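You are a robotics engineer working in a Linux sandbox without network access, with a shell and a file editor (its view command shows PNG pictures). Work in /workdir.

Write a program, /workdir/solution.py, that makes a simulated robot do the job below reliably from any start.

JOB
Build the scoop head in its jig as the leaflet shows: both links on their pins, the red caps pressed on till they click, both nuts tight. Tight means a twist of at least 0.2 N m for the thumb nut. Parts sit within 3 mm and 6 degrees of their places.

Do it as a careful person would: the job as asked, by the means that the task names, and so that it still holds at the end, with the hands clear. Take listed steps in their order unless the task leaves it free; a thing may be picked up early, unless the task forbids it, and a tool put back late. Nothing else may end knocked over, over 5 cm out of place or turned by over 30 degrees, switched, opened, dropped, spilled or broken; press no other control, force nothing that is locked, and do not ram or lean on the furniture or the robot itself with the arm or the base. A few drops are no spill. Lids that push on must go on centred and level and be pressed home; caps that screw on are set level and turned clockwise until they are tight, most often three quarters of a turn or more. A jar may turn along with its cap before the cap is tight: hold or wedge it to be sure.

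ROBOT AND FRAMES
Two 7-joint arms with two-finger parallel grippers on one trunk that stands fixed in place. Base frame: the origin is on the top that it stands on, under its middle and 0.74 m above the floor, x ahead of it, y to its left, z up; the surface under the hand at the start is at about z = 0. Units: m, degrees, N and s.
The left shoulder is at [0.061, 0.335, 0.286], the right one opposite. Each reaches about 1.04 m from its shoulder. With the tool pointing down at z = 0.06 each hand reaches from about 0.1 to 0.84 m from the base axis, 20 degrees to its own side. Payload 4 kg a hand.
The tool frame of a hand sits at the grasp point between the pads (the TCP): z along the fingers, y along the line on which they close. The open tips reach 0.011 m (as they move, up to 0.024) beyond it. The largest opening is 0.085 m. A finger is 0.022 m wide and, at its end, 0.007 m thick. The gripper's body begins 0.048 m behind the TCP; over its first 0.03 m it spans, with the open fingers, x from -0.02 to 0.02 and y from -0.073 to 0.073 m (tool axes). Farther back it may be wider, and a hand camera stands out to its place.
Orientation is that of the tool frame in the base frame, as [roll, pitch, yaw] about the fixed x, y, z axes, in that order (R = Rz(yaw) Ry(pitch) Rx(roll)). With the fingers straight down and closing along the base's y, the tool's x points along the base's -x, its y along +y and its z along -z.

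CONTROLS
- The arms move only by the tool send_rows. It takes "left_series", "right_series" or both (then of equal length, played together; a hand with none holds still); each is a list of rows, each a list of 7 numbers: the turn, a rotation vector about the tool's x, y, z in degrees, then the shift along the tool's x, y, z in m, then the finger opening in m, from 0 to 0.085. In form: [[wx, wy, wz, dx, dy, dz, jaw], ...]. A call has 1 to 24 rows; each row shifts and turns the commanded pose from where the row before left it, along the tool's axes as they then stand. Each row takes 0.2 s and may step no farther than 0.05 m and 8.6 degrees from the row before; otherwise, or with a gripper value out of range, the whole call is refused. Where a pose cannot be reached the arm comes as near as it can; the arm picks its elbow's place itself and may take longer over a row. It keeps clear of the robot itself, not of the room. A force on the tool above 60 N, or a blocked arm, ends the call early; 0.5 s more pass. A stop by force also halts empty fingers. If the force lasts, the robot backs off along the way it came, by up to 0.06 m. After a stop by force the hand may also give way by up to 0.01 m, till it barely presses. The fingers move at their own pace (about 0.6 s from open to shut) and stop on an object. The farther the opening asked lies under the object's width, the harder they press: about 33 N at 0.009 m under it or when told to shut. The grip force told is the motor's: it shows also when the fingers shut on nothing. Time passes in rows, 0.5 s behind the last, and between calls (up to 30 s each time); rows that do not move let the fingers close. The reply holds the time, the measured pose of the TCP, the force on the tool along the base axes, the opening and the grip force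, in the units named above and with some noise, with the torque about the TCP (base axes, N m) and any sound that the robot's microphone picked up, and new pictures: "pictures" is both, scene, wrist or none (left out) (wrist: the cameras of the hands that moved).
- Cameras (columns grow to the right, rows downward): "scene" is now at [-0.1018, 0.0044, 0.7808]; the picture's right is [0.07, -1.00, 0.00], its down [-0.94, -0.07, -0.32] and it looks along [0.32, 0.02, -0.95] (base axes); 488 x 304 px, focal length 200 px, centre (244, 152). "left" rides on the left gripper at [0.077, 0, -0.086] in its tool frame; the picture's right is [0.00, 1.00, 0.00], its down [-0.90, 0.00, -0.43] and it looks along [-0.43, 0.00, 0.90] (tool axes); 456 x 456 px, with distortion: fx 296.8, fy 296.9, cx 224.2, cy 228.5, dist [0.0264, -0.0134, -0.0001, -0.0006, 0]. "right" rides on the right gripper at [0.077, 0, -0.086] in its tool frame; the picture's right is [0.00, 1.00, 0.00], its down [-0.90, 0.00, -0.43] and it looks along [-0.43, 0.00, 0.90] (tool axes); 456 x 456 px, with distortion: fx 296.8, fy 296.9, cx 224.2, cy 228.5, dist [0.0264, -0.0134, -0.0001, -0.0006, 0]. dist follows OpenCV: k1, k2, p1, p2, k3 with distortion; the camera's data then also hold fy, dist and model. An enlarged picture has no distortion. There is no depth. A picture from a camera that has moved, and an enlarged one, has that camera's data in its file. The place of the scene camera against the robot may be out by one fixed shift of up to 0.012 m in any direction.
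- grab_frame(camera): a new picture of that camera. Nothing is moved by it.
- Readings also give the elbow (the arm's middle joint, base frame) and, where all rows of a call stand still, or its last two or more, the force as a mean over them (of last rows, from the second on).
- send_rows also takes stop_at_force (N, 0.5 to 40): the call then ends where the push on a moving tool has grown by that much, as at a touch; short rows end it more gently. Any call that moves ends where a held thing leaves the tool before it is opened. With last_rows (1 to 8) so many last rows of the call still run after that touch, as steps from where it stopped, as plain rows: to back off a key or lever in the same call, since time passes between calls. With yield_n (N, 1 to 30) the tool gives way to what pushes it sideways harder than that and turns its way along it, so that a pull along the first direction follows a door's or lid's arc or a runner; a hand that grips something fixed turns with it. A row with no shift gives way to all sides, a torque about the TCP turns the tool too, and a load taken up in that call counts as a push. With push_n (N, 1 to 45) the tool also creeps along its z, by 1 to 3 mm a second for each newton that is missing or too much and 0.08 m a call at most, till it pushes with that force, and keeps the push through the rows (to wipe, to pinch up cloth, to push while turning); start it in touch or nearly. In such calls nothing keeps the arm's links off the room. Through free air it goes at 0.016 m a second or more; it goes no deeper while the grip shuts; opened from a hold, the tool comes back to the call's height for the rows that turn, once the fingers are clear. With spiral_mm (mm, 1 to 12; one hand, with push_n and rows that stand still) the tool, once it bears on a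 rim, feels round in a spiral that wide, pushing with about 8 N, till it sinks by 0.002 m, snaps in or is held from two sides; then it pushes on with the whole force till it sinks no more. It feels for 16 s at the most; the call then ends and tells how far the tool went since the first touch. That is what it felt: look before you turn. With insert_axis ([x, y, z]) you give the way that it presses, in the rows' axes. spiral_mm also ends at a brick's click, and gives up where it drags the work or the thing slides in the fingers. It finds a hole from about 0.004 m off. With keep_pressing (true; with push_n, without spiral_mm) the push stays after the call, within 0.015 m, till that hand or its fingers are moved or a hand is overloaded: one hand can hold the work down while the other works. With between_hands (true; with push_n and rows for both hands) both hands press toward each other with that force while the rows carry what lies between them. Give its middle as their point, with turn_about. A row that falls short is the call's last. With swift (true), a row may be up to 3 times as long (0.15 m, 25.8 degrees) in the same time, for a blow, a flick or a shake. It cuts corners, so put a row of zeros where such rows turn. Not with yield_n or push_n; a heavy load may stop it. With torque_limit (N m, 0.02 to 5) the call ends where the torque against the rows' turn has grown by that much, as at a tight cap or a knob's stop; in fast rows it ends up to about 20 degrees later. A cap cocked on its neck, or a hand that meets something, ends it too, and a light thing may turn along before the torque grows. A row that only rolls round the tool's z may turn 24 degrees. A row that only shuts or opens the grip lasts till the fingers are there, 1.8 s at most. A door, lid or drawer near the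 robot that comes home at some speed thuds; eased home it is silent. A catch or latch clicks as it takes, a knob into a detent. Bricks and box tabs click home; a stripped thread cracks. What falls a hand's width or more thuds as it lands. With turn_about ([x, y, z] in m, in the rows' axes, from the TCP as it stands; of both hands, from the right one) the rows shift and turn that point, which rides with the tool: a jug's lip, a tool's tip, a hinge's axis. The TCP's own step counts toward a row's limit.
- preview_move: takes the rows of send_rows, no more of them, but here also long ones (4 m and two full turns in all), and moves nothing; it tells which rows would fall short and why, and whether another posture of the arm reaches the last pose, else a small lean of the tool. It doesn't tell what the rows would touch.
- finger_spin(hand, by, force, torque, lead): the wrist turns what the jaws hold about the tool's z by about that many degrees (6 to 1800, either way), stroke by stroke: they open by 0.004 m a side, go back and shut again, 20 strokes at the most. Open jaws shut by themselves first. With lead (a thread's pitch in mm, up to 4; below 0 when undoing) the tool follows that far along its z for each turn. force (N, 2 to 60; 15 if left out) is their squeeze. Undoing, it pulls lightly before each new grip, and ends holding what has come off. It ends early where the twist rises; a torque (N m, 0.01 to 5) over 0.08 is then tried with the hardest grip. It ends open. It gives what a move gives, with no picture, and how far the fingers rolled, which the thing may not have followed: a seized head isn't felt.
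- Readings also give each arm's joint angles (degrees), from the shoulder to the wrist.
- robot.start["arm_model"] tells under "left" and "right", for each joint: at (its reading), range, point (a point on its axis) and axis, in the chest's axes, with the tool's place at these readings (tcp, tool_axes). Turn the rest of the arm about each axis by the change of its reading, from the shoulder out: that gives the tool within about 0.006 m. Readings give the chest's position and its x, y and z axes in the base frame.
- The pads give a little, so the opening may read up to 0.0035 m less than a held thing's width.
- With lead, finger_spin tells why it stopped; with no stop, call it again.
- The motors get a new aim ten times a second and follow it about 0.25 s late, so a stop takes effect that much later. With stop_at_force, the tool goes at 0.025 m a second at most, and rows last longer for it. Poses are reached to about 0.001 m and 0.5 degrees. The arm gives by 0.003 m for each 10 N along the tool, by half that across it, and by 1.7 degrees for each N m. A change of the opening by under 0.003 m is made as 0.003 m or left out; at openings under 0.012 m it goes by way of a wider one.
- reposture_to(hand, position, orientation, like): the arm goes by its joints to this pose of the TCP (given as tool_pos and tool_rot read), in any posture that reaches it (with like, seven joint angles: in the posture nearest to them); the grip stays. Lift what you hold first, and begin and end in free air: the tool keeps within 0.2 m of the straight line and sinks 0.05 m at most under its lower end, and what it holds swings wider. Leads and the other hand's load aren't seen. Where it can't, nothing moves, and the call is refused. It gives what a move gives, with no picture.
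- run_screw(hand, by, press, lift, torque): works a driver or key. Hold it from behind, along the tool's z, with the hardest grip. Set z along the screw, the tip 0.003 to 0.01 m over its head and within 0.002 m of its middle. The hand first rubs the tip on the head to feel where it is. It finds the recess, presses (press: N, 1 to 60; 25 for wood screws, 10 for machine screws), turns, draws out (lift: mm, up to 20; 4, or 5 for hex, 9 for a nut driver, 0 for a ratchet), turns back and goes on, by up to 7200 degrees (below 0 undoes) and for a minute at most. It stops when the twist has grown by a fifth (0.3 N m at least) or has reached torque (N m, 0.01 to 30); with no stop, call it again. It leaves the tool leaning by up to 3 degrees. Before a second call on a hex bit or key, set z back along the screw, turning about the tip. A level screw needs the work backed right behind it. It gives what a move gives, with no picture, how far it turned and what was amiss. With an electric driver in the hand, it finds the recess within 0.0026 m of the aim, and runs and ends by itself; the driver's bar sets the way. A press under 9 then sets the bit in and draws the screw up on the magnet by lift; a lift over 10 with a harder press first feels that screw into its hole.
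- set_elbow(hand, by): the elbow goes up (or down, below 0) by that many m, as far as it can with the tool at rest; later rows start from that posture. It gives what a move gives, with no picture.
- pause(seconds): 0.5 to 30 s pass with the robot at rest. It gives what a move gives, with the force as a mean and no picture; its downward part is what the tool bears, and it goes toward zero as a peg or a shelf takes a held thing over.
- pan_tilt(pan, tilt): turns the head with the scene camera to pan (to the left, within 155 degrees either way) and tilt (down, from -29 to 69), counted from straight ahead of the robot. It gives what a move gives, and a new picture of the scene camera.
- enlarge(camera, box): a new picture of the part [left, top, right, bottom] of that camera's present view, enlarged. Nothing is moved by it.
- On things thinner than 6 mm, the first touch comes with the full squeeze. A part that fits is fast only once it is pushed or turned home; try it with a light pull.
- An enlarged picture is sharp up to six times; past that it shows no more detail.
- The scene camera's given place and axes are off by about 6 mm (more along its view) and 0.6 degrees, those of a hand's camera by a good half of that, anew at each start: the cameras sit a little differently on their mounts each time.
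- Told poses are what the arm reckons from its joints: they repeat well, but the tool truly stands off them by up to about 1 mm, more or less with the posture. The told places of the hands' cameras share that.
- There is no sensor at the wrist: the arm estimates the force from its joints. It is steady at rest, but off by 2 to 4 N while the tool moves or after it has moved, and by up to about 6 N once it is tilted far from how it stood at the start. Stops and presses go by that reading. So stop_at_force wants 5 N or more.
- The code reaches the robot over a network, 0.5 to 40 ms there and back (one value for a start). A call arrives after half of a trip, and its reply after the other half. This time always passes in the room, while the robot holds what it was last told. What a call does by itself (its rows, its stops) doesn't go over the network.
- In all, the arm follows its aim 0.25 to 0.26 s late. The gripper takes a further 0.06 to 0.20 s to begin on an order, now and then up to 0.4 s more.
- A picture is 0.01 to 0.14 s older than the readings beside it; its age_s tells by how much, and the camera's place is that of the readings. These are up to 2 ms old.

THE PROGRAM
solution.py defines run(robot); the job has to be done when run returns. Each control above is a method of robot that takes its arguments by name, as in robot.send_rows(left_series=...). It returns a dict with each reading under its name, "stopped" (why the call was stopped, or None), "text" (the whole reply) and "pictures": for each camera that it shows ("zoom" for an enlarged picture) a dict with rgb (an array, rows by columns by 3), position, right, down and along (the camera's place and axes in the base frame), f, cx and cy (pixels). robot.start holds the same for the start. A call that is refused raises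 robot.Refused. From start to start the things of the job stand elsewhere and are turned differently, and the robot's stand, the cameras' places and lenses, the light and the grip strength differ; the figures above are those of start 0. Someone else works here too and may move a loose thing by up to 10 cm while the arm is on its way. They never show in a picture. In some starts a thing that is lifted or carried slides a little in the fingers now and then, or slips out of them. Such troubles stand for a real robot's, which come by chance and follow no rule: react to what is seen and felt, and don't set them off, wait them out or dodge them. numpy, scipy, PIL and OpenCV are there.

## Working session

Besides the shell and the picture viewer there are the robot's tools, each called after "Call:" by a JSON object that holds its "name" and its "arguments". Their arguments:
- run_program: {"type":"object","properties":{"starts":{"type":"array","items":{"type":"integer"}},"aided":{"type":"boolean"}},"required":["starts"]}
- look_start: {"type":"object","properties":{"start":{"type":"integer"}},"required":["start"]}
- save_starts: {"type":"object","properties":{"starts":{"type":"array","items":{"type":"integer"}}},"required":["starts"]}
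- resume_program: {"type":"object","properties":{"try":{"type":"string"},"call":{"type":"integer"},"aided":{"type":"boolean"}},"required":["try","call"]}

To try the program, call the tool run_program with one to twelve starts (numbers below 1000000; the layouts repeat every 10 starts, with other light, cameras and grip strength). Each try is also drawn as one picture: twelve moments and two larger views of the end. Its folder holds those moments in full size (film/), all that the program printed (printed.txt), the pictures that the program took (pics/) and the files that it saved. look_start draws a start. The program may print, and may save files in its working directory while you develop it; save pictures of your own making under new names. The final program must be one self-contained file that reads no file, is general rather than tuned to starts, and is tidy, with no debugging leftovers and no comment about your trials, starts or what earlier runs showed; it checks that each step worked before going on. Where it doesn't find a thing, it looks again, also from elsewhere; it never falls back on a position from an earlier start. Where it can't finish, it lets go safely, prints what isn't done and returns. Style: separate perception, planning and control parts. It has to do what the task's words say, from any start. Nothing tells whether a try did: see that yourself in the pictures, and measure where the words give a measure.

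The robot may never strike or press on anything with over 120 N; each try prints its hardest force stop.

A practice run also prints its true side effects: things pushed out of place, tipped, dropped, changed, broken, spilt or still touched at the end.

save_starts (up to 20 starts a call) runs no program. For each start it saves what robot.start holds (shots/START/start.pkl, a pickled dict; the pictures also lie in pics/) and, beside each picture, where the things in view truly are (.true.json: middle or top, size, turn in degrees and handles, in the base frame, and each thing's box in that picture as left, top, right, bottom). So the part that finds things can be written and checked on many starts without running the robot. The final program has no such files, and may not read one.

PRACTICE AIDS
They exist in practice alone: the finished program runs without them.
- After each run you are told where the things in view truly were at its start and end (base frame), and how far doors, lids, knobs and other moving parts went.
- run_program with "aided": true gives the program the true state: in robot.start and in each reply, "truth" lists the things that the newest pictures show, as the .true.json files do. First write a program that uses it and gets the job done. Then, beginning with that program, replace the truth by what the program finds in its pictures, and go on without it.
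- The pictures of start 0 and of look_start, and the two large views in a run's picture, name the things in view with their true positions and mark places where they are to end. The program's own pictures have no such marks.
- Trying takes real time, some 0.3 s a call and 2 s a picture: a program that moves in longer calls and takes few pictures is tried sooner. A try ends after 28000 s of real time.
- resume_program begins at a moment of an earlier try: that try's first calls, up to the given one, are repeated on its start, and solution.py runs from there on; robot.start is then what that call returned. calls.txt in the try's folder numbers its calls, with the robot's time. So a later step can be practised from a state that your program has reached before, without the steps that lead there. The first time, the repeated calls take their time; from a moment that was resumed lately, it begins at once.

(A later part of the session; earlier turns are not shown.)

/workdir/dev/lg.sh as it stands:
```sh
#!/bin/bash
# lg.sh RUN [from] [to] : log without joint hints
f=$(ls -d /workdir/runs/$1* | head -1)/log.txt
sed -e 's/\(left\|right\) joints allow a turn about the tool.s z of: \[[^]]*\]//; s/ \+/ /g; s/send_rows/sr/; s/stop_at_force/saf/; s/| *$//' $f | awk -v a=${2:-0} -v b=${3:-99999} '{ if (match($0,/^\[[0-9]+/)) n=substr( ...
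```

```bash
cd /workdir; W=220 dev/lg.sh 028_start42 | grep -v '^\[[^]]*\] \. ' | tail -60
```

```text
[282 503s t=375] fit_fallen bush [282, 272] (216.3,41.9,2.5 yaw 119.0 lean 24.7) d [ -1.25 3.28 -8.29 23.52 -18.05 116.22] sup 0.52
[284 508s t=379] update 0.1 s nut 40,-529,1; nut 188,534,21; link -165,-56,14; board -138,-96,0; board 498,450,1; link 444,466,15; slider 202,324,0; slider 154,-410,-2; bush 316,306,-0; cover 110,-80,-1; cap 483,167,-1; 
[285 509s t=379] fit_fallen bush [285, 282, 272] (223.6,54.5,-0.6 yaw 7.0 lean 1.6) d [ 5.84 16.35 -11.76 -0.55 -1.47 7.01] sup 0.97
[285 509s t=379] choose (-75.0,0.0,52.0 yaw 0.0 lean 0.0)
[285 513s t=379] !! Trouble no way was found to take the bush
[285 513s t=379] === STEP front bush
[285 513s t=379] search jig
[285 513s t=379] search bush
[285 513s t=379] choose (-75.0,0.0,52.0 yaw 0.0 lean 0.0)
[285 517s t=379] !! Trouble no way was found to take the bush
[285 517s t=379] stand_back
[285 517s t=379] make_way left 
[287 529s t=393] make_way -> True 12.6s
[287 529s t=393] make_way right 
[288 530s t=393] make_way -> True 1.0s
[288 530s t=393] === STEP front bush
[288 530s t=393] search jig
[288 530s t=393] search bush
[288 530s t=393] choose (-75.0,0.0,52.0 yaw 0.0 lean 0.0)
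[288 534s t=393] !! Trouble no way was found to take the bush
[288 534s t=393] === STEP front bush
[288 534s t=393] search jig
[288 534s t=393] search bush
[288 534s t=393] choose (-75.0,0.0,52.0 yaw 0.0 lean 0.0)
[288 537s t=393] !! Trouble no way was found to take the bush
[288 537s t=393] === STEP front bush
[288 537s t=393] search jig
[288 537s t=393] search bush
[288 537s t=393] choose (-75.0,0.0,52.0 yaw 0.0 lean 0.0)
[288 541s t=393] !! Trouble no way was found to take the bush
[288 541s t=393] stand_back
[288 541s t=393] make_way left 
[289 551s t=406] make_way -> True 10.0s
[289 551s t=406] make_way right 
[290 552s t=407] make_way -> True 1.0s
[290 552s t=407] === STEP front bush
[290 552s t=407] search jig
[290 552s t=407] search bush
[290 552s t=407] choose (-75.0,0.0,52.0 yaw 0.0 lean 0.0)
[290 556s t=407] !! Trouble no way was found to take the bush
[290 556s t=407] === STEP front bush
[290 556s t=407] search jig
[290 556s t=407] search bush
[290 556s t=407] choose (-75.0,0.0,52.0 yaw 0.0 lean 0.0)
[290 560s t=407] !! Trouble no way was found to take the bush
[290 560s t=407] === STEP front bush
[290 560s t=407] search jig
[290 560s t=407] search bush
[290 560s t=407] choose (-75.0,0.0,52.0 yaw 0.0 lean 0.0)
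[290 564s t=407] !! Trouble no way was found to take the bush
[290 564s t=407] stand_back
[290 564s t=407] make_way left 
[291 574s t=419] make_way -> True 10.7s
[291 574s t=419] make_way right 
[292 576s t=420] make_way -> True 1.4s
[292 576s t=420] === STEP front bush
[292 576s t=420] search jig
[292 576s t=420] search bush
[292 576s t=420] choose (-75.0,0.0,52.0 yaw 0.0 lean 0.0)
[292 579s t=420] !! Trouble no way was found to take the bush
```

```bash
cd /workdir; cat src/50_planning.py
```

```text
SAFE_LEVEL = 112.0      # above the jig and all loose things
WIDE_MARGIN, NARROW_MARGIN = 16.0, 5.0


class Room:
    """What one arm has to keep clear of, and by what margin."""

    def __init__(self, arm, scene, other_arm, margin, leave_out=()):
        self.arm, self.table, self.misses, self.margin = arm, scene.table, scene.misses, margin
        self.balls = np.r_[MAST + (0, 0, 0, 0.6 * margin), HEAD, other_arm + (0, 0, 0, margin)]
        self.column = arm.column + (0, 0, 0, 0.7 * margin)
        self.tall = Solids()
        if scene.leaflet:
            behind = carry(inv(scene.table.pose), carry(scene.leaflet.pose, (0, 1000, 0)))
            side = abs(behind[:2]).argmax()
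            facing = turn(2, 90 * side + (0 if behind[side] > 0 else 180))
            wall = Solids.prism(rectangle(scene.table.half[side] + 5, 3000, -3000, 3000), -1000, 3000)
            self.tall = scene.leaflet.solids.grown(margin) + wall.moved(scene.table.pose @ facing)
        self.low = solids_of([thing for thing in scene.loose if thing not in leave_out] + scene.assembly())

    def clearance(self, tool, hand, elbow=None):
        """The room to spare from tall things; `hand` is the hand with its load, as balls."""
        hand = carry_balls(tool, hand)
        body = np.r_[hand, self.arm.limb_balls(tool, elbow)[2:]]
        return min(ball_gap(body, self.balls), ball_gap(hand, self.column), lowest(tool, PALM) - self.margin,
                   float((self.tall.distance(body[:, :3]) - body[:, 3]).min()),
                   float(self.table.inset(tool[:3, 3])) + 130)

    def low_clearance(self, tool, hand):
        """The distance from the jig and the loose things."""
        hand = carry_balls(tool, hand)
        hand = hand[hand[:, 2] - hand[:, 3] < SAFE_LEVEL + 20]
        if not len(hand):
            return 50.0
        return float((self.low.distance(hand[:, :3]) - hand[:, 3]).min())

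    def ease(self, tool, hand):
        """Above 0 where the arm can take this pose; the more the better."""
        slack = self.arm.slack(tool)
        return slack if slack < 0 else min(slack, self.clearance(tool, hand))

    def groping_ease(self, tool, hand):
        """The same for a hand that feels its way: at a pinch, its fingertips may brush against things."""
        allowance = (self.margin == NARROW_MARGIN) * (NARROW_MARGIN + 4)
        return self.ease(tool, hand - np.outer(hand[:, 2] > -15, (0, 0, 0, allowance)))


def lowest(tool, balls):
    return float((carry(tool, balls[:, :3])[:, 2] - balls[:, 3]).min())


def lifted(tool, hand, level=SAFE_LEVEL):
    """The pose, raised until the hand and its load are above that level."""
    return raised(tool, max(0.0, level - lowest(tool, hand)))


def leg_poses(arm, start, end, stride):
    """Poses from one polar place to another, no more than `stride` apart."""
    probe = [arm.from_polar(polar) for polar in np.linspace(start, end, 7)]
    steps = np.array([to_step(inv(a) @ b) for a, b in zip(probe, probe[1:])])
    length = max(np.linalg.norm(steps[:, :3], axis=1).max(), 5.5 * np.linalg.norm(steps[:, 3:], axis=1).max())
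    return [arm.from_polar(polar) for polar in np.linspace(start, end, math.ceil(6 * length / stride) + 1)[1:]]


class Router:
    """Finds clear ways through the air from one pose to another. Its stops are polar places."""

    def __init__(self, room, start, goal, hand, inset):
        self.room, self.hand = room, hand
        self.least_inset = min(inset, *room.table.inset([start[:3, 3], goal[:3, 3]]) - 15)
        self.start, self.goal = room.arm.to_polar(start), room.arm.to_polar(goal)
        self.least = min(0.0, room.ease(start, hand) - 1)
        self.least_low = min(10.0, room.low_clearance(start, hand) - 1, room.low_clearance(goal, hand) - 1)
        self.verdicts = {}

    def free(self, pose):
        return (self.room.table.inset(pose[:3, 3]) >= self.least_inset and self.room.ease(pose, self.hand) >= self.least
                and self.room.low_clearance(pose, self.hand) >= self.least_low)

    def clear(self, here, there):
        key = here.tobytes(), there.tobytes()
        if key not in self.verdicts:
            poses = leg_poses(self.room.arm, here, there, 20)[::-1]
            self.verdicts[key] = all(map(self.free, poses[::4] + poses[2::4] + poses[1::2]))
        return self.verdicts[key]

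    def plain_stops(self):
        """The direct way, then ways up, round at some radius, and down."""
        a, b = self.start, self.goal
        yield [a, b]
        for height, radius, turn_first in itertools.product((0, 175, 230, 330), (None, 275, 400, 560), (0, 1)):
            up, over = a.copy(), b.copy()
            up[2] = over[2] = max(height, a[2], b[2])
            attitude = (over if turn_first else up)[3:]
            yield [a, up, np.r_[up[0], radius or up[1], up[2], attitude],
                   np.r_[over[0], radius or over[1], up[2], attitude], over, b]

    def winding_stops(self):
        """Ways by random places, joined up from both ends."""
        random = np.random.default_rng(0)
        ends = np.array([self.start, self.goal])
        trees = [[[end]] for end in ends]
        for _ in range(250):
            blend = ends[0] + (ends[1] - ends[0]) * np.clip(random.uniform(-0.3, 1.3, 6), 0, 1)
            spot = blend + random.normal(0, 1, 6) * (12, 70, 0, 5, 5, 35) + (0, 0, random.uniform(0, 330), 0, 0, 0)
            if random.random() < 0.4:
                spot[1], spot[3:5] = random.uniform(170, 330), 0
            if abs(spot[5]) > 178 or not self.free(self.room.arm.from_polar(spot)):
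                continue
            links = [next((path for path in sorted(tree, key=lambda path: np.linalg.norm(
                (path[-1] - spot) * (6, 1, 1, 5, 5, 2)) + 100 * len(path))[:3] if self.clear(path[-1], spot)), None)
                for tree in trees]
            if all(links):
                yield links[0] + [spot] + links[1][::-1]
                return
            for tree, link in zip(trees, links):
                tree += [link + [spot]] if link else []

    def legs(self, thorough):
        if self.free(self.room.arm.from_polar(self.goal)):
            for stops in itertools.chain(self.plain_stops(), self.winding_stops() if thorough else ()):
                legs = [(here, there) for here, there in zip(stops, stops[1:]) if abs(here - there).max() > 0.01]
                if all(self.clear(*leg) for leg in legs):
                    return legs
        return None


def find_route(room, start, goal, hand, loaded, thorough=True):
    """A clear way through the air as a list of legs, each a list of poses; or None.

    A load is carried slowly and, if that can be done, well inside the table's edge.
    """
    legs = Router(room, start, goal, hand, 80).legs(False) if loaded else None
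    if legs is None:
        legs = Router(room, start, goal, hand, -np.inf).legs(thorough)
    return None if legs is None else [leg_poses(room.arm, *leg, 35 if loaded else 45) for leg in legs]


def way_up(room, start, hand):
    """A pose beside this one and a pose in free air above that, clear of anything overhead; or None."""
    least = min(0.0, room.groping_ease(start, hand) - 1)
    for aside in np.concatenate([[(0, 0)]] + [circle(0, 0, reach, 12) for reach in (15, 30, 50, 80, 120)]):
        out = shift(*aside) @ start
        top = lifted(out, hand)
        slide = [shift(*aside * share) @ start for share in (0.2, 0.4, 0.6, 0.8, 1) if aside.any()]
        climb = [raised(out, by) for by in np.linspace(0, top[2, 3] - out[2, 3], 7)]
        if (room.ease(top, hand) > 0 and all(room.groping_ease(pose, hand) >= least for pose in climb + slide)
                and all(room.low_clearance(pose, hand) > 2 for pose in slide + climb * bool(slide))):
            return out, top
    return None


# ---- how to hold a part, and where to take it -------------------------------


@dataclass(eq=False)
class Hold:
    """A way to hold a part."""
    pose: np.ndarray    # of the tool, in the part's frame
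    width: float
    cost: float
    rest: np.ndarray    # of the part on the table, when it is let go


LEANS = [0] + [sign * lean for lean in (15, 25, 35, 45, 55, 62) for sign in (1, -1)]
HANDOVER_PLAY, STAND_OFF = 16.0, shift(z=-70)


def pinch(point, yaw, lean, rise, width):
    """The tool's pose with a point between the pads, `rise` above their lowest corner."""
    tip = tip_reach(width)
    x, z = 0.0, tip - rise
    if lean:
        # The middle of the level line across the pad.
        s, c = math.sin(math.radians(abs(lean))), math.cos(math.radians(lean))
        along_tip = min(2 * PAD_HALF_WIDTH, rise / s)
        x, z = np.sign(lean) * (PAD_HALF_WIDTH - along_tip / 2), tip - (2 * rise - along_tip * s) / c / 2
    return shift(*point) @ turn(2, yaw) @ turn(1, lean) @ DOWN @ shift(-x, 0, -z)


def holds(shape, grips, leans):
    """The ways to hold a part that stands upright; the tool leans about its closing axis."""
    spots = [(grip, spot) for grip in grips for spot in grip.spots]
    for (rank, (grip, spot)), lean in itertools.product(enumerate(spots), leans):
        for yaw in grip.yaws if shape.symmetry else [0]:
            pose = pinch((*spot, grip.top - 0.4 * grip.depth), yaw, lean, 0.6 * grip.depth, grip.width)
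            if clear_of(shape, pose, [grip.width + (3 if grip is shape.grip else 8)]):
                cost = 4 * rank + abs(lean) / 2 + 8 * (grip is not shape.grip) + 3 * (yaw and shape in JAWS.values())
                yield Hold(pose, grip.width, cost, np.eye(4))


def clamps(shape):
    """Where the fingers can shut on a part however it lies: a point, their closing line and the width."""
    for grip in shape.grips:
        for (x, y), side in itertools.product(grip.spots * (grip.yaws == ACROSS), (1, -1)[:1 + bool(shape.symmetry)]):
            for z in {round(grip.top - 4.5), round(grip.top / 2), round(min(grip.top / 2, 6))}:
                yield (x, y, z), (0, side, 0), grip.width
            for edge in (1, -1) * bool(shape.symmetry):
                yield (x, y + edge * (grip.width / 2 - 5), grip.top / 2), (0, 0, side), grip.top


def clear_of(shape, pose, openings):
    """Whether the hand, at this pose in a part's frame, can open that far without touching the part."""
    hand = carry_balls(pose, np.concatenate([PALM, *map(finger_balls, openings)]))
    return (shape.solids.distance(hand[:, :3]) - hand[:, 3]).min() > 0


def rest_for(part, pose, width):
    """How to put down a toppled part that is held like that, and the cost of it; or None.

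    It is stood up if it can be. Else a round part is laid on its side, and any other stays as it was.
    """
    shape = part.shape
    for tilt in (0,) if shape.symmetry else (0, 90, -90):
        rest = tipped(shape, turn(1, tilt))
        lean, fall = 180 - lean_of(rest @ pose), max(0.0, 0.5 - lowest(rest @ pose, finger_balls(width)))
        if lean < 57 and lowest(rest @ pose, PALM) > 22 and fall < 7:
            return raised(rest, fall), lean ** 2 / 200 + fall + 60 * bool(tilt)
    if shape.symmetry:
        return tipped(shape, shift(*shape.centre - part.centre) @ part.pose), 60
    return None


def righting_holds(part):
    """The ways to take a toppled part."""
    shape = part.shape
    floor = max(0.0, carry(part.pose, shape.corners)[:, 2].min())
    for (point, line, width), lean, depth in itertools.product(clamps(shape), LEANS, (6, 3)):
        x, y, z = part.pose[:3, :3] @ line
        if abs(z) > 0.6:
            continue
        roll = math.degrees(math.asin(z))
        frame = flat(*carry(part.pose, point), math.degrees(math.atan2(-x, y))) @ turn(0, roll)
        fingers = np.r_[finger_balls(width), finger_balls(width + 12)]
        rise = depth + min(0.0, lowest(frame @ pinch((0, 0, 0), 0, lean, depth, width), fingers) - floor - 1.5)
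        pose = inv(part.pose) @ frame @ pinch((0, 0, 0), 0, lean, rise, width)
        if rise > (-1 if shape.symmetry else 1.5) and clear_of(shape, pose, (width + 3, width + HANDOVER_PLAY)):
            if ending := rest_for(part, pose, width):
                cost = (lean ** 2 + 3 * roll ** 2) / 200 + 2 * (6 - rise) + math.dist(point, shape.centre) / 10
                yield Hold(pose, width, cost + ending[1], ending[0])


def same_turns(shape):
    """The turns that leave a part as it was."""
    return [turn(2, yaw) for yaw in range(0, 360, shape.symmetry or 15)]


def landing_ease(room, tool, opening, least_gap):
    """How well the hand can come down the last few centimetres to this pose, or below 0."""
    hand = hand_balls(opening)
    ease = room.groping_ease(tool, hand)
    if ease < 0:
        return ease
    return min(ease, 15, 5 * (min(room.low_clearance(raised(tool, by), hand) for by in (0, 8, 20, 40)) - least_gap))


@dataclass(eq=False)
class Plan:
    """A part, the arm that takes it and how, and the pose that the part is to be given."""
    part: Thing
    arm: ArmModel
    spin: np.ndarray
    hold: Hold
    opening: float
    merit: float = 0.0
    goal: np.ndarray = None
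    direct: bool = True     # whether the goal is the seat, or a better place to take the part from
    onward: Hold = None     # how the other hand takes the part over, if the goal is in the air

    @property
    def grasp(self):
        return self.part.pose @ self.spin @ self.hold.pose

    @property
    def hover(self):
        """The pose above the grasp with the fingertips just clear of the part."""
        top = carry(self.part.pose, self.part.shape.corners)[:, 2].max()
        return lifted(self.grasp, finger_balls(self.opening), top + 10)

    @property
    def delivery(self):
        return self.goal @ self.hold.pose


def merit_of(room, plan):
    """How good a grasp is, or None if the hand gets to it neither from above nor from the side."""
    hand, grasp = hand_balls(plan.opening), plan.grasp
    misses = sum(much_alike(miss, grasp) for miss in room.misses)
    ease = landing_ease(room, grasp, plan.opening, 1.0)
    if ease <= 0 or misses > 2:
        return None
    overhead = room.ease(lifted(grasp, hand), hand)
    if overhead <= 0 and (room.groping_ease(plan.hover, hand) <= 0 or not way_up(room, plan.hover, hand)):
        return None
    return (min(ease, max(overhead, 0)) + 3 * min(room.ease(grasp, hand), 0) + (plan.opening - plan.hold.width) / 2
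            - plan.hold.cost - 12 * misses)


def grasps(room, part, ways):
    """The plans with which this arm can take a part where it lies. Each way is a turn of the part and a hold."""
    for spin, hold in ways:
        for play in (12, 6):
            plan = Plan(part, room.arm, spin, hold, hold.width + play)
            if (merit := merit_of(room, plan)) is not None:
                yield replace(plan, merit=merit)
                break


def varied(plans):
    """The plans by merit, without those whose grasp is much like that of a better one."""
    kept = []
    for plan in sorted(plans, key=lambda plan: -plan.merit):
        if not any(much_alike(plan.grasp, grasp) for grasp in kept):
            kept.append(plan.grasp)
            yield plan


def all_ways(part):
    """The ways to take a part, however it lies."""
    shape = part.shape
    if not part.toppled:
        return list(itertools.product(same_turns(shape), holds(shape, shape.grips, LEANS)))
    level = turn(2, 0 if shape.symmetry else math.degrees(math.atan2(part.pose[2, 1], part.pose[2, 0])))
    flips = [np.eye(4), shape.half_turns[0]][:1 + shape.reversible]
    spins = [level @ spin @ flip for spin in same_turns(shape)[::2] for flip in flips]
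    return [(spin, hold) for spin in spins for hold in righting_holds(Thing(shape, part.pose @ spin))]


def placings(room, shape, place, hold, play, least_gap):
    """The poses in which a held part can be put down there, each with its ease, the best first.

    A round part may be turned in any way.
    """
    hand, found = np.r_[hand_balls(hold.width + play), carry_balls(inv(hold.pose), shape.balls)], []
    for spin in same_turns(shape)[:1 if shape.symmetry else None]:
        pose = place @ spin @ hold.rest
        tool = pose @ hold.pose
        ease = room.ease(lifted(tool, hand), hand)
        if ease > 0 and (ease := min(ease, landing_ease(room, tool, hold.width + play, least_gap))) > 0:
            found.append((ease + 0.05 * room.arm.slack(tool), pose))
    return sorted(found, key=lambda item: -item[0])


def seatings(room, shape, seat):
    """The upright holds with which this arm can seat a part, each with the part's pose for it."""
    return [(replace(hold, cost=hold.cost - ease), goal) for hold in holds(shape, [shape.grip], [0])
            for ease, goal in placings(room, shape, seat, hold, 1, -0.6)[:1]]


def direct_plans(room, part, ways):
    """The ways for this arm to take a part from above and put it straight in its seat."""
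    for hold, goal in [] if part.toppled else ways:
        for plan in grasps(room, part, itertools.product(same_turns(part.shape), [hold])):
            yield replace(plan, goal=goal)


def free_poses(scene, part, near):
    """Poses on the bare table with room all round the part, the nearest to a point first."""
    shape = part.shape
    own = part.solids.distance(scene.cells + (0, 0, part.centre[2])) < 25
    taken = cKDTree(scene.cells[~(scene.bare | own & scene.seen) | (scene.table.inset(scene.cells) < 40), :2])
    things = solids_of([thing for thing in scene.loose if thing is not part] + scene.assembly())
    outline = shape.balls[::3, :3] * (1, 1, 0)
    spots = scene.cells[taken.query(scene.cells[:, :2])[0] > 38][::3]
    for spot in sorted(spots, key=lambda spot: math.dist(spot[:2], near[:2])):
        for yaw in range(0, shape.symmetry or 1, 30):
            pose = flat(*spot, yaw) @ shift(*-shape.centre[:2])
            points = carry(pose, outline)
            if taken.query(points[:, :2])[0].min() > 28 and things.distance(points + (0, 0, 4)).min() > 30:
                yield pose


def meetings(giver, taker, shape, hold):
    """Upright holds by which the taker can get a part from the giver, each with a pose in the air for that."""
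    def sweep(way):
        return np.concatenate([carry_balls(way.pose @ shift(z=-back), hand_balls(way.width + HANDOVER_PLAY))
                               for back in (0, 20, 40)])

    def ease(pose, onward):
        sides = [(room, pose @ way.pose @ off, hand_balls(way.width + HANDOVER_PLAY))
                 for room, way in ((giver, hold), (taker, onward)) for off in (np.eye(4), STAND_OFF)]
        slack = min(room.arm.slack(tool) for room, tool, _ in sides)
        if slack < 10:
            return slack - 10
        limbs = ball_gap(*(room.arm.limb_balls(tool) for room, tool, _ in sides[::2]))
        return min(slack, limbs - 60, *(room.clearance(tool, hand) for room, tool, hand in sides))

    x, y, _ = taker.arm.shoulder - giver.arm.shoulder
    frames = [flat(ahead, 0, 230, math.degrees(math.atan2(y, x)) + yaw) @ turn(1, pitch) @ turn(0, roll)
              for ahead, yaw, pitch, roll in itertools.product((280, 400, 520), (0, 30, -30), (0, 25, -25), ALL_ROUND)]
    grips = [grip for grip in shape.grips if grip.yaws == ACROSS]
    for onward in sorted(holds(shape, grips, LEANS[:9]), key=lambda onward: onward.cost):
        balls = sweep(onward)
        if ball_gap(sweep(hold), balls) > 8 and (shape.solids.distance(balls[:, :3]) - balls[:, 3]).min() > 2:
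            facing = np.eye(4)
            facing[:3, :3] = Rotation.align_vectors([(1, 0, 0)], [(hold.pose - onward.pose)[:3, 2]])[0].as_matrix()
            poses = [frame @ facing @ shift(*-(hold.pose + onward.pose)[:3, 3] / 2) for frame in frames]
            eases = [ease(pose, onward) for pose in poses]
            if max(eases) > 5:
                yield onward, poses[np.argmax(eases)]


def staging_plans(rooms, scene, part, handy):
    """Ways to move a part to a place at which one of the arms can take it by one of its `handy` holds."""
    shape, ways = part.shape, all_ways(part)
    options = [(room, plan) for room in rooms for plan in itertools.islice(varied(grasps(room, part, ways)), 4)]

    def good_place(pose):
        return any(plan.merit + plan.hold.cost > 18 for room, best in zip(rooms, handy)
                   for plan in grasps(room, Thing(shape, pose), itertools.product(same_turns(shape), best[:2])))

    def goals(room, hold):
        """Where to put the part; if it does not stand there yet, a second move has to be able to stand it up."""
        lying = Thing(shape, tipped(shape, hold.rest))
        second = [way for way in all_ways(lying) if lean_of(way[1].rest) < 1] if lying.toppled else []
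        second = sorted(second, key=lambda way: way[1].cost)[:6]
        for place in places:
            for ease, goal in placings(room, shape, place, hold, 8, 4):
                if ease > 5 and (not lying.toppled or any(
                        any(grasps(either, Thing(shape, tipped(shape, goal)), second)) for either in rooms)):
                    yield goal
                    break

    near = (2 * scene.jig.centre + part.centre) / 3
    places = list(itertools.islice(filter(good_place, free_poses(scene, part, near)), 40)) if options else []
    for room, plan in options:
        if shape.symmetry and lean_of(plan.hold.rest) > 1:
            endings = itertools.islice(meetings(room, rooms[room is rooms[0]], shape, plan.hold), 1)
        else:
            endings = ((None, goal) for goal in itertools.islice(goals(room, plan.hold), 2))
        for onward, goal in endings:
            yield replace(plan, goal=goal, direct=False, onward=onward)


def can_carry(room, plan):
    """Whether the hand gets to the part, up with it and over to the goal."""
    hand = np.r_[hand_balls(plan.hold.width), carry_balls(inv(plan.hold.pose), plan.part.shape.balls)]
    way = way_up(room, plan.hover, hand_balls(plan.opening)) and way_up(room, raised(plan.grasp, 8), hand)
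    return way is not None and find_route(room, way[-1], lifted(plan.delivery, hand), hand, False) is not None


# ---- where to look from, and where to wait ----------------------------------

def sight_line(slant):
    """A direction in the tool's frame in which the camera looks past the fingers."""
    return turn(1, -slant)[:3, 2]


def look_pose(mount, target, distance, attitude, slant):
    """The tool's pose from which the camera sees the target, `slant` away from along the tool."""
    return shift(*target) @ attitude @ shift(*-(mount[:3, 3] + distance * sight_line(slant)))


def attitudes(yaw_step, leans):
    """Attitudes of the tool, each leaning this much toward four sides."""
    for lean, yaw in itertools.product(leans, range(0, 360, yaw_step)):
        for axis, sign in itertools.product((0, 1), (1, -1)) if lean else [(0, 1)]:
            yield turn(2, yaw) @ turn(axis, sign * lean) @ DOWN


def sees(room, tool, mount, points, hand):
    """Which of the points the camera sees from there."""
    camera = tool @ mount
    seen = carry(inv(camera), points)
    inside = (abs(seen[:, :2]).max(1) < 0.68 * seen[:, 2]) & (seen[:, 2] < 480)
    balls = np.r_[room.balls, room.column, carry_balls(tool, hand[hand[:, 2] > -80][::4] + (0, 0, 0, 4))]
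    inside[inside] = ~(balls_hide(balls, camera[:3, 3], points[inside]) | room.tall.grown(4 - room.margin).hide(
        camera[:3, 3], points[inside]))
    return inside


def viewpoints(room, mount, hand, points, distance, candidates, slant=15.0):
    """Those of the candidate attitudes, as poses, from which the arm can safely look at the points."""
    for attitude in candidates:
        tool = lifted(look_pose(mount, points.mean(0), distance, attitude, slant), hand)
        if room.ease(tool, hand) > 3 and sees(room, tool, mount, points, hand).mean() > 0.8:
            yield tool


def look_attitudes(wish, earlier):
    """Attitudes to look from: near the wished one and upright, but across the earlier lines of sight."""
    def cost(attitude):
        cosines = [carry(attitude, sight_line(15)) @ ray / np.linalg.norm(ray) for ray in earlier]
        spread = math.degrees(math.acos(min(1.0, max([0.7] + cosines))))
        return angle_between(wish, attitude) / (1 + len(earlier)) + 180 - lean_of(attitude) - 4 * spread

    return sorted([shift(*-wish[:3, 3]) @ wish, *attitudes(30, (0, 20, 40))], key=cost)


def spread_out(poses, count):
    """Some of the poses, with attitudes as unlike as can be."""
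    chosen = poses[:1]
    while len(chosen) < min(count, len(poses)):
        chosen.append(max(poses, key=lambda pose: min(angle_between(pose, other) for other in chosen)
                          - 0.7 * (180 - lean_of(pose))))
    return chosen


def search_view(room, mount, hand, cells):
    """The pose from which this arm sees most of these cells, and which of them it sees."""
    best = None, np.zeros(len(cells), bool)
    for target in cells[::max(1, len(cells) // 14)]:
        for tool in viewpoints(room, mount, hand, target[None], 330, attitudes(60, (0, 25)), 10):
            seen = sees(room, tool, mount, cells, hand)
            seen[seen] = ~room.low.hide((tool @ mount)[:3, 3], cells[seen])
            if seen.sum() > best[1].sum():
                best = tool, seen
    return best


def waiting_poses(room, tool, hand, sweep, jig):
    """Poses that keep this arm clear of some balls, the best for staying out of the way first."""
    arm, now = room.arm, room.arm.to_polar(tool)
    rated = []
    for bearing, (radius, height), spin in itertools.product(
            range(-160, 161, 20), ((290, 260), (290, 340), (400, 340), (210, 440)), (0, 90, -90)):
        pose = arm.from_polar([bearing, radius, height, 0, 0, spin])
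        ease = room.ease(pose, hand)
        if ease > 5 and (gap := ball_gap(arm.body(pose, bulk(hand)), sweep)) > 25:
            rated.append((min(gap, 150) + min(apart(pose, jig), 520) / 3 + 3 * min(ease, 25)
                          - abs(bearing - now[0]) / 3 - abs(spin - now[5]) / 15, bearing, pose))
    rated.sort(key=lambda item: -item[0])
    return [pose for index, (_, bearing, pose) in enumerate(rated)
            if bearing not in [item[1] for item in rated[:index]]]
```

```bash
cd /workdir; cat src/30_perception.py | sed -n '380,750p'
```

```text
    if shape.reversible and lean_of(fit.pose) > 90:
        fit.pose = fit.pose @ shape.half_turns[0]
    return fit


# ---- the table and what stands on it ----------------------------------------

@dataclass
class Table:
    pose: np.ndarray
    half: np.ndarray

    def inset(self, points):
        """How far inside the edge of the top the points are."""
        return (self.half - abs(carry(inv(self.pose), points)[..., :2])).min(-1)

    def grid(self, spacing):
        xs, ys = (np.arange(spacing / 2 - half, half, spacing) for half in self.half)
        return carry(self.pose, at_height(np.array(list(itertools.product(xs, ys))), 0))


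def find_table(view):
    mask = cv2.morphologyEx((view.flags & BLUE > 0).astype(np.uint8), cv2.MORPH_OPEN, np.ones((9, 9)))
    outlines = cv2.findContours(mask, cv2.RETR_EXTERNAL, cv2.CHAIN_APPROX_SIMPLE)[0]
    largest = max(map(cv2.contourArea, outlines))
    pixels = np.concatenate([line[:, 0] for line in outlines if cv2.contourArea(line) > 0.04 * largest])
    hull = cv2.approxPolyDP(cv2.convexHull(pixels), 4, True)[:, 0]
    corners = view.ground(hull)[:, :2]
    sides = np.roll(corners, -1, 0) - corners
    weights = (sides ** 2).sum(1) * view.contains((hull + np.roll(hull, -1, 0)) / 2, 10)
    angles = np.degrees(np.arctan2(sides[:, 1], sides[:, 0]))
    offsets = wrap(4 * (angles - angles[:, None])) / 4
    votes = weights * (abs(offsets) < 3)
    best = votes.sum(1).argmax()
    axes = turn(2, angles[best] + np.average(offsets[best], weights=votes[best]))
    low, high = (pick(corners @ axes[:2, :2], axis=0) for pick in (np.min, np.max))
    return Table(axes @ shift(*(low + high) / 2), (high - low) / 2)


def find_leaflet(view, table):
    places = table.grid(20)
    places = places[table.inset(places) > 70]
    best_score, best = 0.0, None
    for yaw in range(0, 360, 4):
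        poses = np.tile(turn(2, yaw), (len(places), 1, 1))
        poses[:, :3, 3] = places
        feet = places[:, None] + carry(poses[0], LEAFLET.corners * (1, 1, 0)) - places[0]
        facing = (view.eye - places) @ poses[0, :3, 1] < 0
        poses = poses[(table.inset(feet).min(1) > -40) & facing]
        if len(poses):
            scores = colour_scores(view, LEAFLET, poses)
            if scores.max() > best_score:
                best_score, best = scores.max(), poses[scores.argmax()]
    if best_score < 0.7:
        return None
    return Thing(LEAFLET, fit_edges([view], LEAFLET, best, firmness(20, 20, 3, 0.3, 0.3, 4), 20).pose)


# The colour that gives each kind of thing away, and the range of its patch's area.
CLUES = {JIG: (WOOD, 1500, 30000), BOARD: (WOOD, 4000, 30000), COVER: (GREEN, 1200, 12000),
         JAWS[1]: (YELLOW, 200, 1100), JAWS[-1]: (YELLOW, 200, 1100), SLIDER: (PALE, 700, 7000),
         LINK: (ORANGE, 120, 2200), CAP: (RED, 50, 500), BUSH: (YELLOW, 25, 400), NUT: (DARK, 250, 1500)}


def either_way(shape, pose):
    """The cover's outline does not tell which way round it lies."""
    return [pose, pose @ shape.half_turns[2]] if shape is COVER else [pose]


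def best_fit(views, shape, guesses, prior, reach, others=Solids()):
    return max((fit_edges(views, shape, guess, prior, reach, others) for guess in guesses),
               key=lambda fit: fit.support)


def resting_level(view, shape, point):
    """How high a part lies, going by the colours round it: the table, a board or the cover."""
    flags = view.flags_at(point + at_height(circle(0, 0, min(shape.radius + 4, 24), 24), 0))
    if (flags & (WOOD | GREEN) > 0).sum() <= 0.6 * (flags & BLUE > 0).sum():
        return 0.0
    return 15.0 if shape is LINK else 8.0


def identify(view, shape, point, rest):
    """The thing that lies like `rest` where the picture shows that point, and how sure that is; or None."""
    point = view.ground(view.project(point), carry(rest, shape.anchor)[2])[0]
    pose = search_colours(view, shape, point, 0.4 * shape.radius, rest)
    share, sureness = colour_match(view, Thing(shape, pose))
    if share < 0.3 or sureness < 0.6:
        return None
    prior = firmness(5, 5, 1.5, 0.5, 0.5, 3 if shape.symmetry else 0.1)
    fit = best_fit([view], shape, either_way(shape, pose), prior, shape.grain)
    share, sureness = colour_match(view, Thing(shape, fit.pose))
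    least_share, least_support = (0.45, 0.56) if shape in (NUT, SLIDER) else (0.3, 0.35)
    if share < least_share or sureness < 0.7 or fit.support < least_support:
        return None
    return Thing(shape, fit.pose), sureness + fit.support + 0.2 * share


def find_things(view, shapes, table):
    """The things of these kinds that a picture shows, with how sure each is."""
    found = []
    for shape in shapes:
        paint, least, most = CLUES[shape]
        for point, area in view.blobs(paint, shape.anchor[2]):
            if least < area < most and table.inset(point) > -20:
                level = 0.0 if shape in (JIG, BOARD, COVER) else resting_level(view, shape, point)
                finding = identify(view, shape, point, shift(z=level))
                if not finding and not shape.symmetry:
                    finding = identify(view, shape, point, raised(tipped(shape, turn(1, 90)), level))
                found += [finding] if finding else []
    kept = []
    for thing, sureness in sorted(found, key=lambda item: -item[1] - item[0].shape.radius / 400):
        if not any(overlap(thing, other) for other, _ in kept):
            kept.append((thing, sureness))
    return kept


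def alike(a, b):
    """Whether two findings are the same thing."""
    return a.shape is b.shape and math.dist(a.centre, b.centre) < 14 + a.shape.radius / 2


def overlap(a, b):
    """Whether two findings claim the same place. Small parts may lie on flat ones."""
    small, large = sorted((a, b), key=lambda thing: thing.shape.radius)
    if large.shape in (BOARD, COVER) and small.shape is not large.shape:
        return False
    return large.solids.distance([small.centre])[0] < 3


class Scene:
    """What is known of the table: the loose things on it and the parts already in the jig."""

    def __init__(self, view):
        self.table = find_table(view)
        self.leaflet = find_leaflet(view, self.table)
        self.jig = None
        self.loose = []
        self.decoys = []        # what looked like a part from afar, but is none
        self.fitted = {}        # by step, with poses in the jig's frame
        self.astray = set()     # the kinds of which a part may lie anywhere and in any way
        self.misses = []        # the grasps that were tried in vain since a part was last taken
        self.cells = self.table.grid(20)
        self.seen, self.bare = np.zeros((2, len(self.cells)), bool)

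    def assembly(self):
        if self.jig is None:
            return []
        return [self.jig] + [Thing(part.shape, self.jig.pose @ part.pose) for part in self.fitted.values()]

    def backdrop(self):
        return [self.leaflet] if self.leaflet else []

    def of_kind(self, shape):
        return [thing for thing in self.loose if thing.shape is shape]

    def lacking(self, shape):
        """How many parts of this kind are not in the jig yet."""
        return PARTS_LIST[shape] - sum(part.shape is shape for part in self.fitted.values())

    def knows(self, shape):
        """Whether the search for this kind is over; if a part went astray, all have to be accounted for."""
        if shape in self.astray:
            return sum(part.sure for part in self.of_kind(shape)) >= self.lacking(shape)
        return bool(self.jig if shape is JIG else self.of_kind(shape))

    def lose(self, part):
        """Notes that a part has fallen from there."""
        self.astray.add(part.shape)
        self.seen &= np.hypot(*(self.cells - part.centre)[:, :2].T) > 350

    def spots(self):
        """For each cell, a point just above whatever is known to stand there."""
        solids, spots = solids_of(self.assembly() + self.loose), self.cells + (0, 0, 8)
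        for _ in range(12):
            spots[solids.distance(spots) < 4, 2] += 8
        return spots

    def nearest(self, shape, point, within):
        near = [thing for thing in self.of_kind(shape) if math.dist(thing.centre, point) < within]
        return min(near, key=lambda thing: math.dist(thing.centre, point), default=None)

    def correct(self, offset):
        """Shifts all that is known, once it is clear how far off the head camera is."""
        for thing in filter(None, [self.table, self.leaflet, *self.loose, *self.decoys]):
            thing.pose = shift(*offset) @ thing.pose
        self.cells += offset

    def riders(self, part):
        """The loose parts that lie on this one."""
        return [thing for thing in self.loose if part.shape.symmetry and not thing.shape.symmetry
                and part.solids.distance([(*thing.centre[:2], part.centre[2])])[0] < 4]

    def on_jig(self, part):
        return self.jig.solids.distance([(*part.centre[:2], 5)])[0] < 0

    def update(self, view):
        """Replaces what was known of the part of the table that the picture shows."""
        for thing in self.backdrop():
            view.blank_out(thing, 10)
        if self.jig is None:
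            self.jig = next((jig for jig, _ in find_things(view, [JIG], self.table)), None)
        kept = [thing for thing in self.loose if thing.sure and colours_fit(
            view, thing, solids_of(self.surroundings(thing) + self.backdrop()).grown(-1))]
        for thing in self.assembly() + kept:
            view.blank_out(thing, 3)
        wanted = [BOARD, *filter(self.lacking, PARTS_LIST)]
        found = [thing for thing, _ in find_things(view, wanted, self.table)
                 if not any(alike(thing, other) for other in self.decoys) and not any(
                     overlap(thing, other) for other in kept)]
        screens = solids_of(thing for thing in found if thing.shape.height > 20).grown(-1)

        def still_believed(old):
            if old.sure or old.shape not in wanted or any(alike(new, old) or overlap(new, old) for new in found):
                return old in kept
            points = np.r_[carry(old.pose, old.shape.marks), old.centre + at_height(circle(0, 0, 22, 12), 0)]
            return ((view.flags_at(points) == BLOCKED) | screens.hide(view.eye, points)).mean() > 0.05

        self.loose = [thing for thing in self.loose if still_believed(thing)] + found
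        flags = view.flags_at(self.cells[:, None] + at_height(np.r_[circle(0, 0, 9, 8), [(0, 0)]], 0))
        shown = (flags != BLOCKED).all(1) & ~screens.hide(view.eye, self.cells)
        self.bare[shown] = (flags[shown] & BLUE > 0).all(1)
        self.seen |= shown & (view.flags_at(self.cells[:, None] + at_height(circle(0, 0, 22, 6), 10)) != BLOCKED).all(1)

    def surroundings(self, part):
        """What is known to stand about a part."""
        return self.assembly() + [thing for thing in self.loose if thing is not part and thing.shape is not BOARD
                                  and not alike(thing, part) and (thing.sure or not overlap(thing, part))]

    def no_smaller(self, shape):
        """The loose things of other kinds that are large enough to be mistaken for this one."""
        return [thing for thing in self.loose if thing.shape is not shape and thing.shape.radius > shape.radius - 1]

    def suspects(self, view, shape):
        """What may be a fallen part of this kind, on the table or on the jig; the likeliest first."""
        known = self.assembly() + [thing for thing in self.loose if thing.sure or thing in self.no_smaller(shape)]
        view.flags = view.colours.copy()
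        for thing in lookalikes(shape, known) + self.backdrop():
            view.blank_out(thing, 1.5)
        (thickness, width, length), ground, found = shape.sizes, solids_of(known), []
        for paint in shape.patch_paints[:2]:
            for point, area in view.blobs(paint, thickness / 2, thickness / 4):
                ray = np.linspace(view.ground(view.project(point), SAFE_LEVEL)[0], point, 50)
                point = ray[np.argmax(np.r_[ground.distance(ray[1:] - (0, 0, 2)) < 0, True])]
                if (0.2 * thickness < area / length < 1.8 * width and self.table.inset(point) > 0
                        and not any(alike(Thing(shape, shift(*point - shape.centre)), other)
                                    for other in self.decoys + [thing for _, thing in found])):
                    fit = fit_fallen([view], shape, point, known)
                    found.append((fit.support, Thing(shape, fit.pose)))
        return [thing for support, thing in sorted(found, key=lambda item: -item[0]) if support > 0.55]

    def sight_jig(self, view, guesses):
        """Fits the jig in a picture from a camera that may sit some way off its place."""
        guesses = guesses + [search_colours(view, JIG, carry(self.jig.pose, JIG.anchor), 40)]
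        guesses += [self.jig.pose @ shift(x) for x in (0, -12, 12)]
        return best_fit([view], JIG, guesses, firmness(8, 8, 8, 1, 1, 3), 8, solids_of(self.assembly()[1:]))

    def measure_loose(self, views, part, least):
        """Refits a loose part in some close views. Returns whether that share of its edges shows."""
        fit = fit_loose(views, part, solids_of(self.surroundings(part)).grown(-1))
        if fit.support > least:
            part.pose = fit.pose
            self.loose = [thing for thing in self.loose if thing is not part] + [part]
        return fit.support > least

    def measure_fallen(self, views, part):
        """Refits what may be a part, however it lies. Returns how well it fits; 0 if it is something else."""
        known = self.surroundings(part)
        fit, others = fit_fallen(views, part.shape, part.centre, known, [part.pose]), solids_of(known).grown(-1)
        part.pose = fit.pose
        rivals = [thing for thing in self.no_smaller(part.shape) if overlap(thing, part)]
        if (2 * sum(colours_fit(view, part, others) for view in views) < len(views)
                or any(fit_loose(views, rival, Solids()).support > max(0.8, fit.support - 0.1) for rival in rivals)):
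            return 0.0
        return fit.support

    def settled(self, part):
        """Whether this finding has been examined already."""
        return (any(alike(part, decoy) for decoy in self.decoys)
                or any(thing.sure and math.dist(thing.centre, part.centre) < 0.8 * thing.shape.radius
                       for thing in self.of_kind(part.shape)))

    def confirm(self, part):
        part.sure = True
        if lean_of(part.pose) < (2 if part.shape.symmetry else 8):
            part.pose = flat(*part.centre, yaw_of(part.pose)) @ shift(*-part.shape.centre)
        self.loose = [thing for thing in self.loose if not overlap(thing, part)
                      and thing is not part and (thing.sure or not alike(thing, part))] + [part]

    def dismiss(self, part):
        self.loose = [thing for thing in self.loose if thing is not part]
        self.decoys.append(part)

    def measure_jig(self, views, others=Solids()):
        """Refits the jig. Returns whether it was found about where it was."""
        others += solids_of(self.assembly()[1:] + [thing for thing in self.loose if thing.shape.height > 30])
        fit = fit_edges(views, JIG, self.jig.pose, firmness(1.5, 1.5, 0.35, 0.05, 0.05, 0.3), 2.5, others)
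        if fit.support > 0.4:
            self.jig.pose = fit.pose
        return fit.support > 0.4

    def measure_fitted(self, views, name, prior, others=Solids()):
        """Fits a part in the jig; the result is in the jig's frame."""
        part = self.fitted[name]
        others += solids_of([self.jig] + [Thing(other.shape, self.jig.pose @ other.pose)
                                          for other in self.fitted.values() if other is not part]).grown(-0.5)
        fit = fit_edges(views, part.shape, self.jig.pose @ part.pose, prior, 3, others)
        return Fit(inv(self.jig.pose) @ fit.pose, fit.information, fit.support)

    def measure_linkage(self, views, others=Solids()):
        """Refits the parts that can still move in the jig: the jaws turn and the slider slides."""
        for name, part in self.fitted.items():
            if part.shape is SLIDER or part.shape in JAWS.values():
                slide, play, swing = (2, 0.3, 0.3) if part.shape is SLIDER else (0.1, 0.1, 1.5)
                fit = self.measure_fitted(views, name, firmness(slide, play, 0.1, 0.03, 0.03, swing), others)
                if fit.support > 0.5:
                    part.pose = fit.pose


def fit_loose(views, part, others):
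    """Fits a part that lies as it is known to, or else flat on the table or on something low."""
    shape, view = part.shape, views[0]
    spin = 3 if shape.symmetry else 0.1
    if part.sure:
        tilt = 2 if part.toppled else 0.1
        return fit_edges(views, shape.fallen, part.pose, firmness(2, 2, 2, tilt, tilt, spin), 3, others)

    def in_line(pose):
        """The pose, moved until the first view shows it where it shows the part."""
        centre = carry(pose, shape.centre)
        return shift(*view.ground(view.project(part.centre), centre[2])[0] - centre) @ pose

    guesses = [in_line(pose) for level in (0, 8, 15)[:2 + (shape is LINK)]
               for pose in either_way(shape, flat(z=level, yaw=yaw_of(part.pose)))]
    return best_fit(views, shape, guesses, firmness(3, 3, 0.8, 0.05, 0.05, spin), 3, others)


def fit_held(view, held, tool):
    """Fits a part in the fingers; they fix it along their closing line, but it may have slid between them."""
    shape = held.shape if lean_of(held.pose) > 110 else held.shape.fallen
    swing = 3 if held.shape in JAWS.values() else 0.5 if shape.symmetry else 0.1
    axes = np.kron(np.eye(2), held.pose[:3, :3])
    fit = fit_edges([view], shape, tool @ held.pose, axes.T @ firmness(1.5, 0.5, 0.8, 0.3, 0.7, swing) @ axes, 2)
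    if fit.support > 0.75:
        return fit
    slides = itertools.product((-5, 0, 5), (-3, 0, 4), (-8, 0, 8))
    guesses = [tool @ shift(x, 0, z + 20) @ turn(1, tilt) @ shift(z=-20) @ held.pose for x, z, tilt in slides]
    slid = best_fit([view], shape, guesses, axes.T @ firmness(3, 0.5, 2, 0.3, 4, 2 * swing) @ axes, 3)
    return slid if slid.support > fit.support + 0.12 else fit


def calibrate(mount, sightings):
    """Finds how the camera sits on the hand, and where the jig is; None if the sightings disagree.

    Each sighting is the tool's pose and a fit of the jig that was made with the old mount.
    """
    def errors(x):
        jig = jig_pose @ from_step(x[6:])
        steps = [x[:6] / (3, 3, 3, 0.4, 0.4, 0.4), [jig[2, 3] / 0.5, jig[2, 0] / 0.002, jig[2, 1] / 0.002]]
        steps += [whiten @ to_step(inv(jig) @ tool @ mount @ from_step(x[:6]) @ seen) for tool, seen, whiten in terms]
        return np.concatenate(steps)

    jig_pose = sightings[0][1].pose
    wobble = np.linalg.inv(firmness(0.2, 0.2, 0.2, 0.05, 0.05, 0.05))
    terms = [(tool, inv(tool @ mount) @ fit.pose,
              np.linalg.cholesky(np.linalg.inv(np.linalg.inv(fit.information) + wobble)).T)
             for tool, fit in sightings]
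    x = least_squares(errors, np.zeros(12), loss="soft_l1", f_scale=2.0).x
    mount, jig_pose = mount @ from_step(x[:6]), jig_pose @ from_step(x[6:])
    misses = [np.linalg.norm((inv(jig_pose) @ tool @ mount @ seen)[:3, 3]) for tool, seen, _ in terms]
    return (mount, jig_pose) if np.median(misses) < 1.5 else None
```

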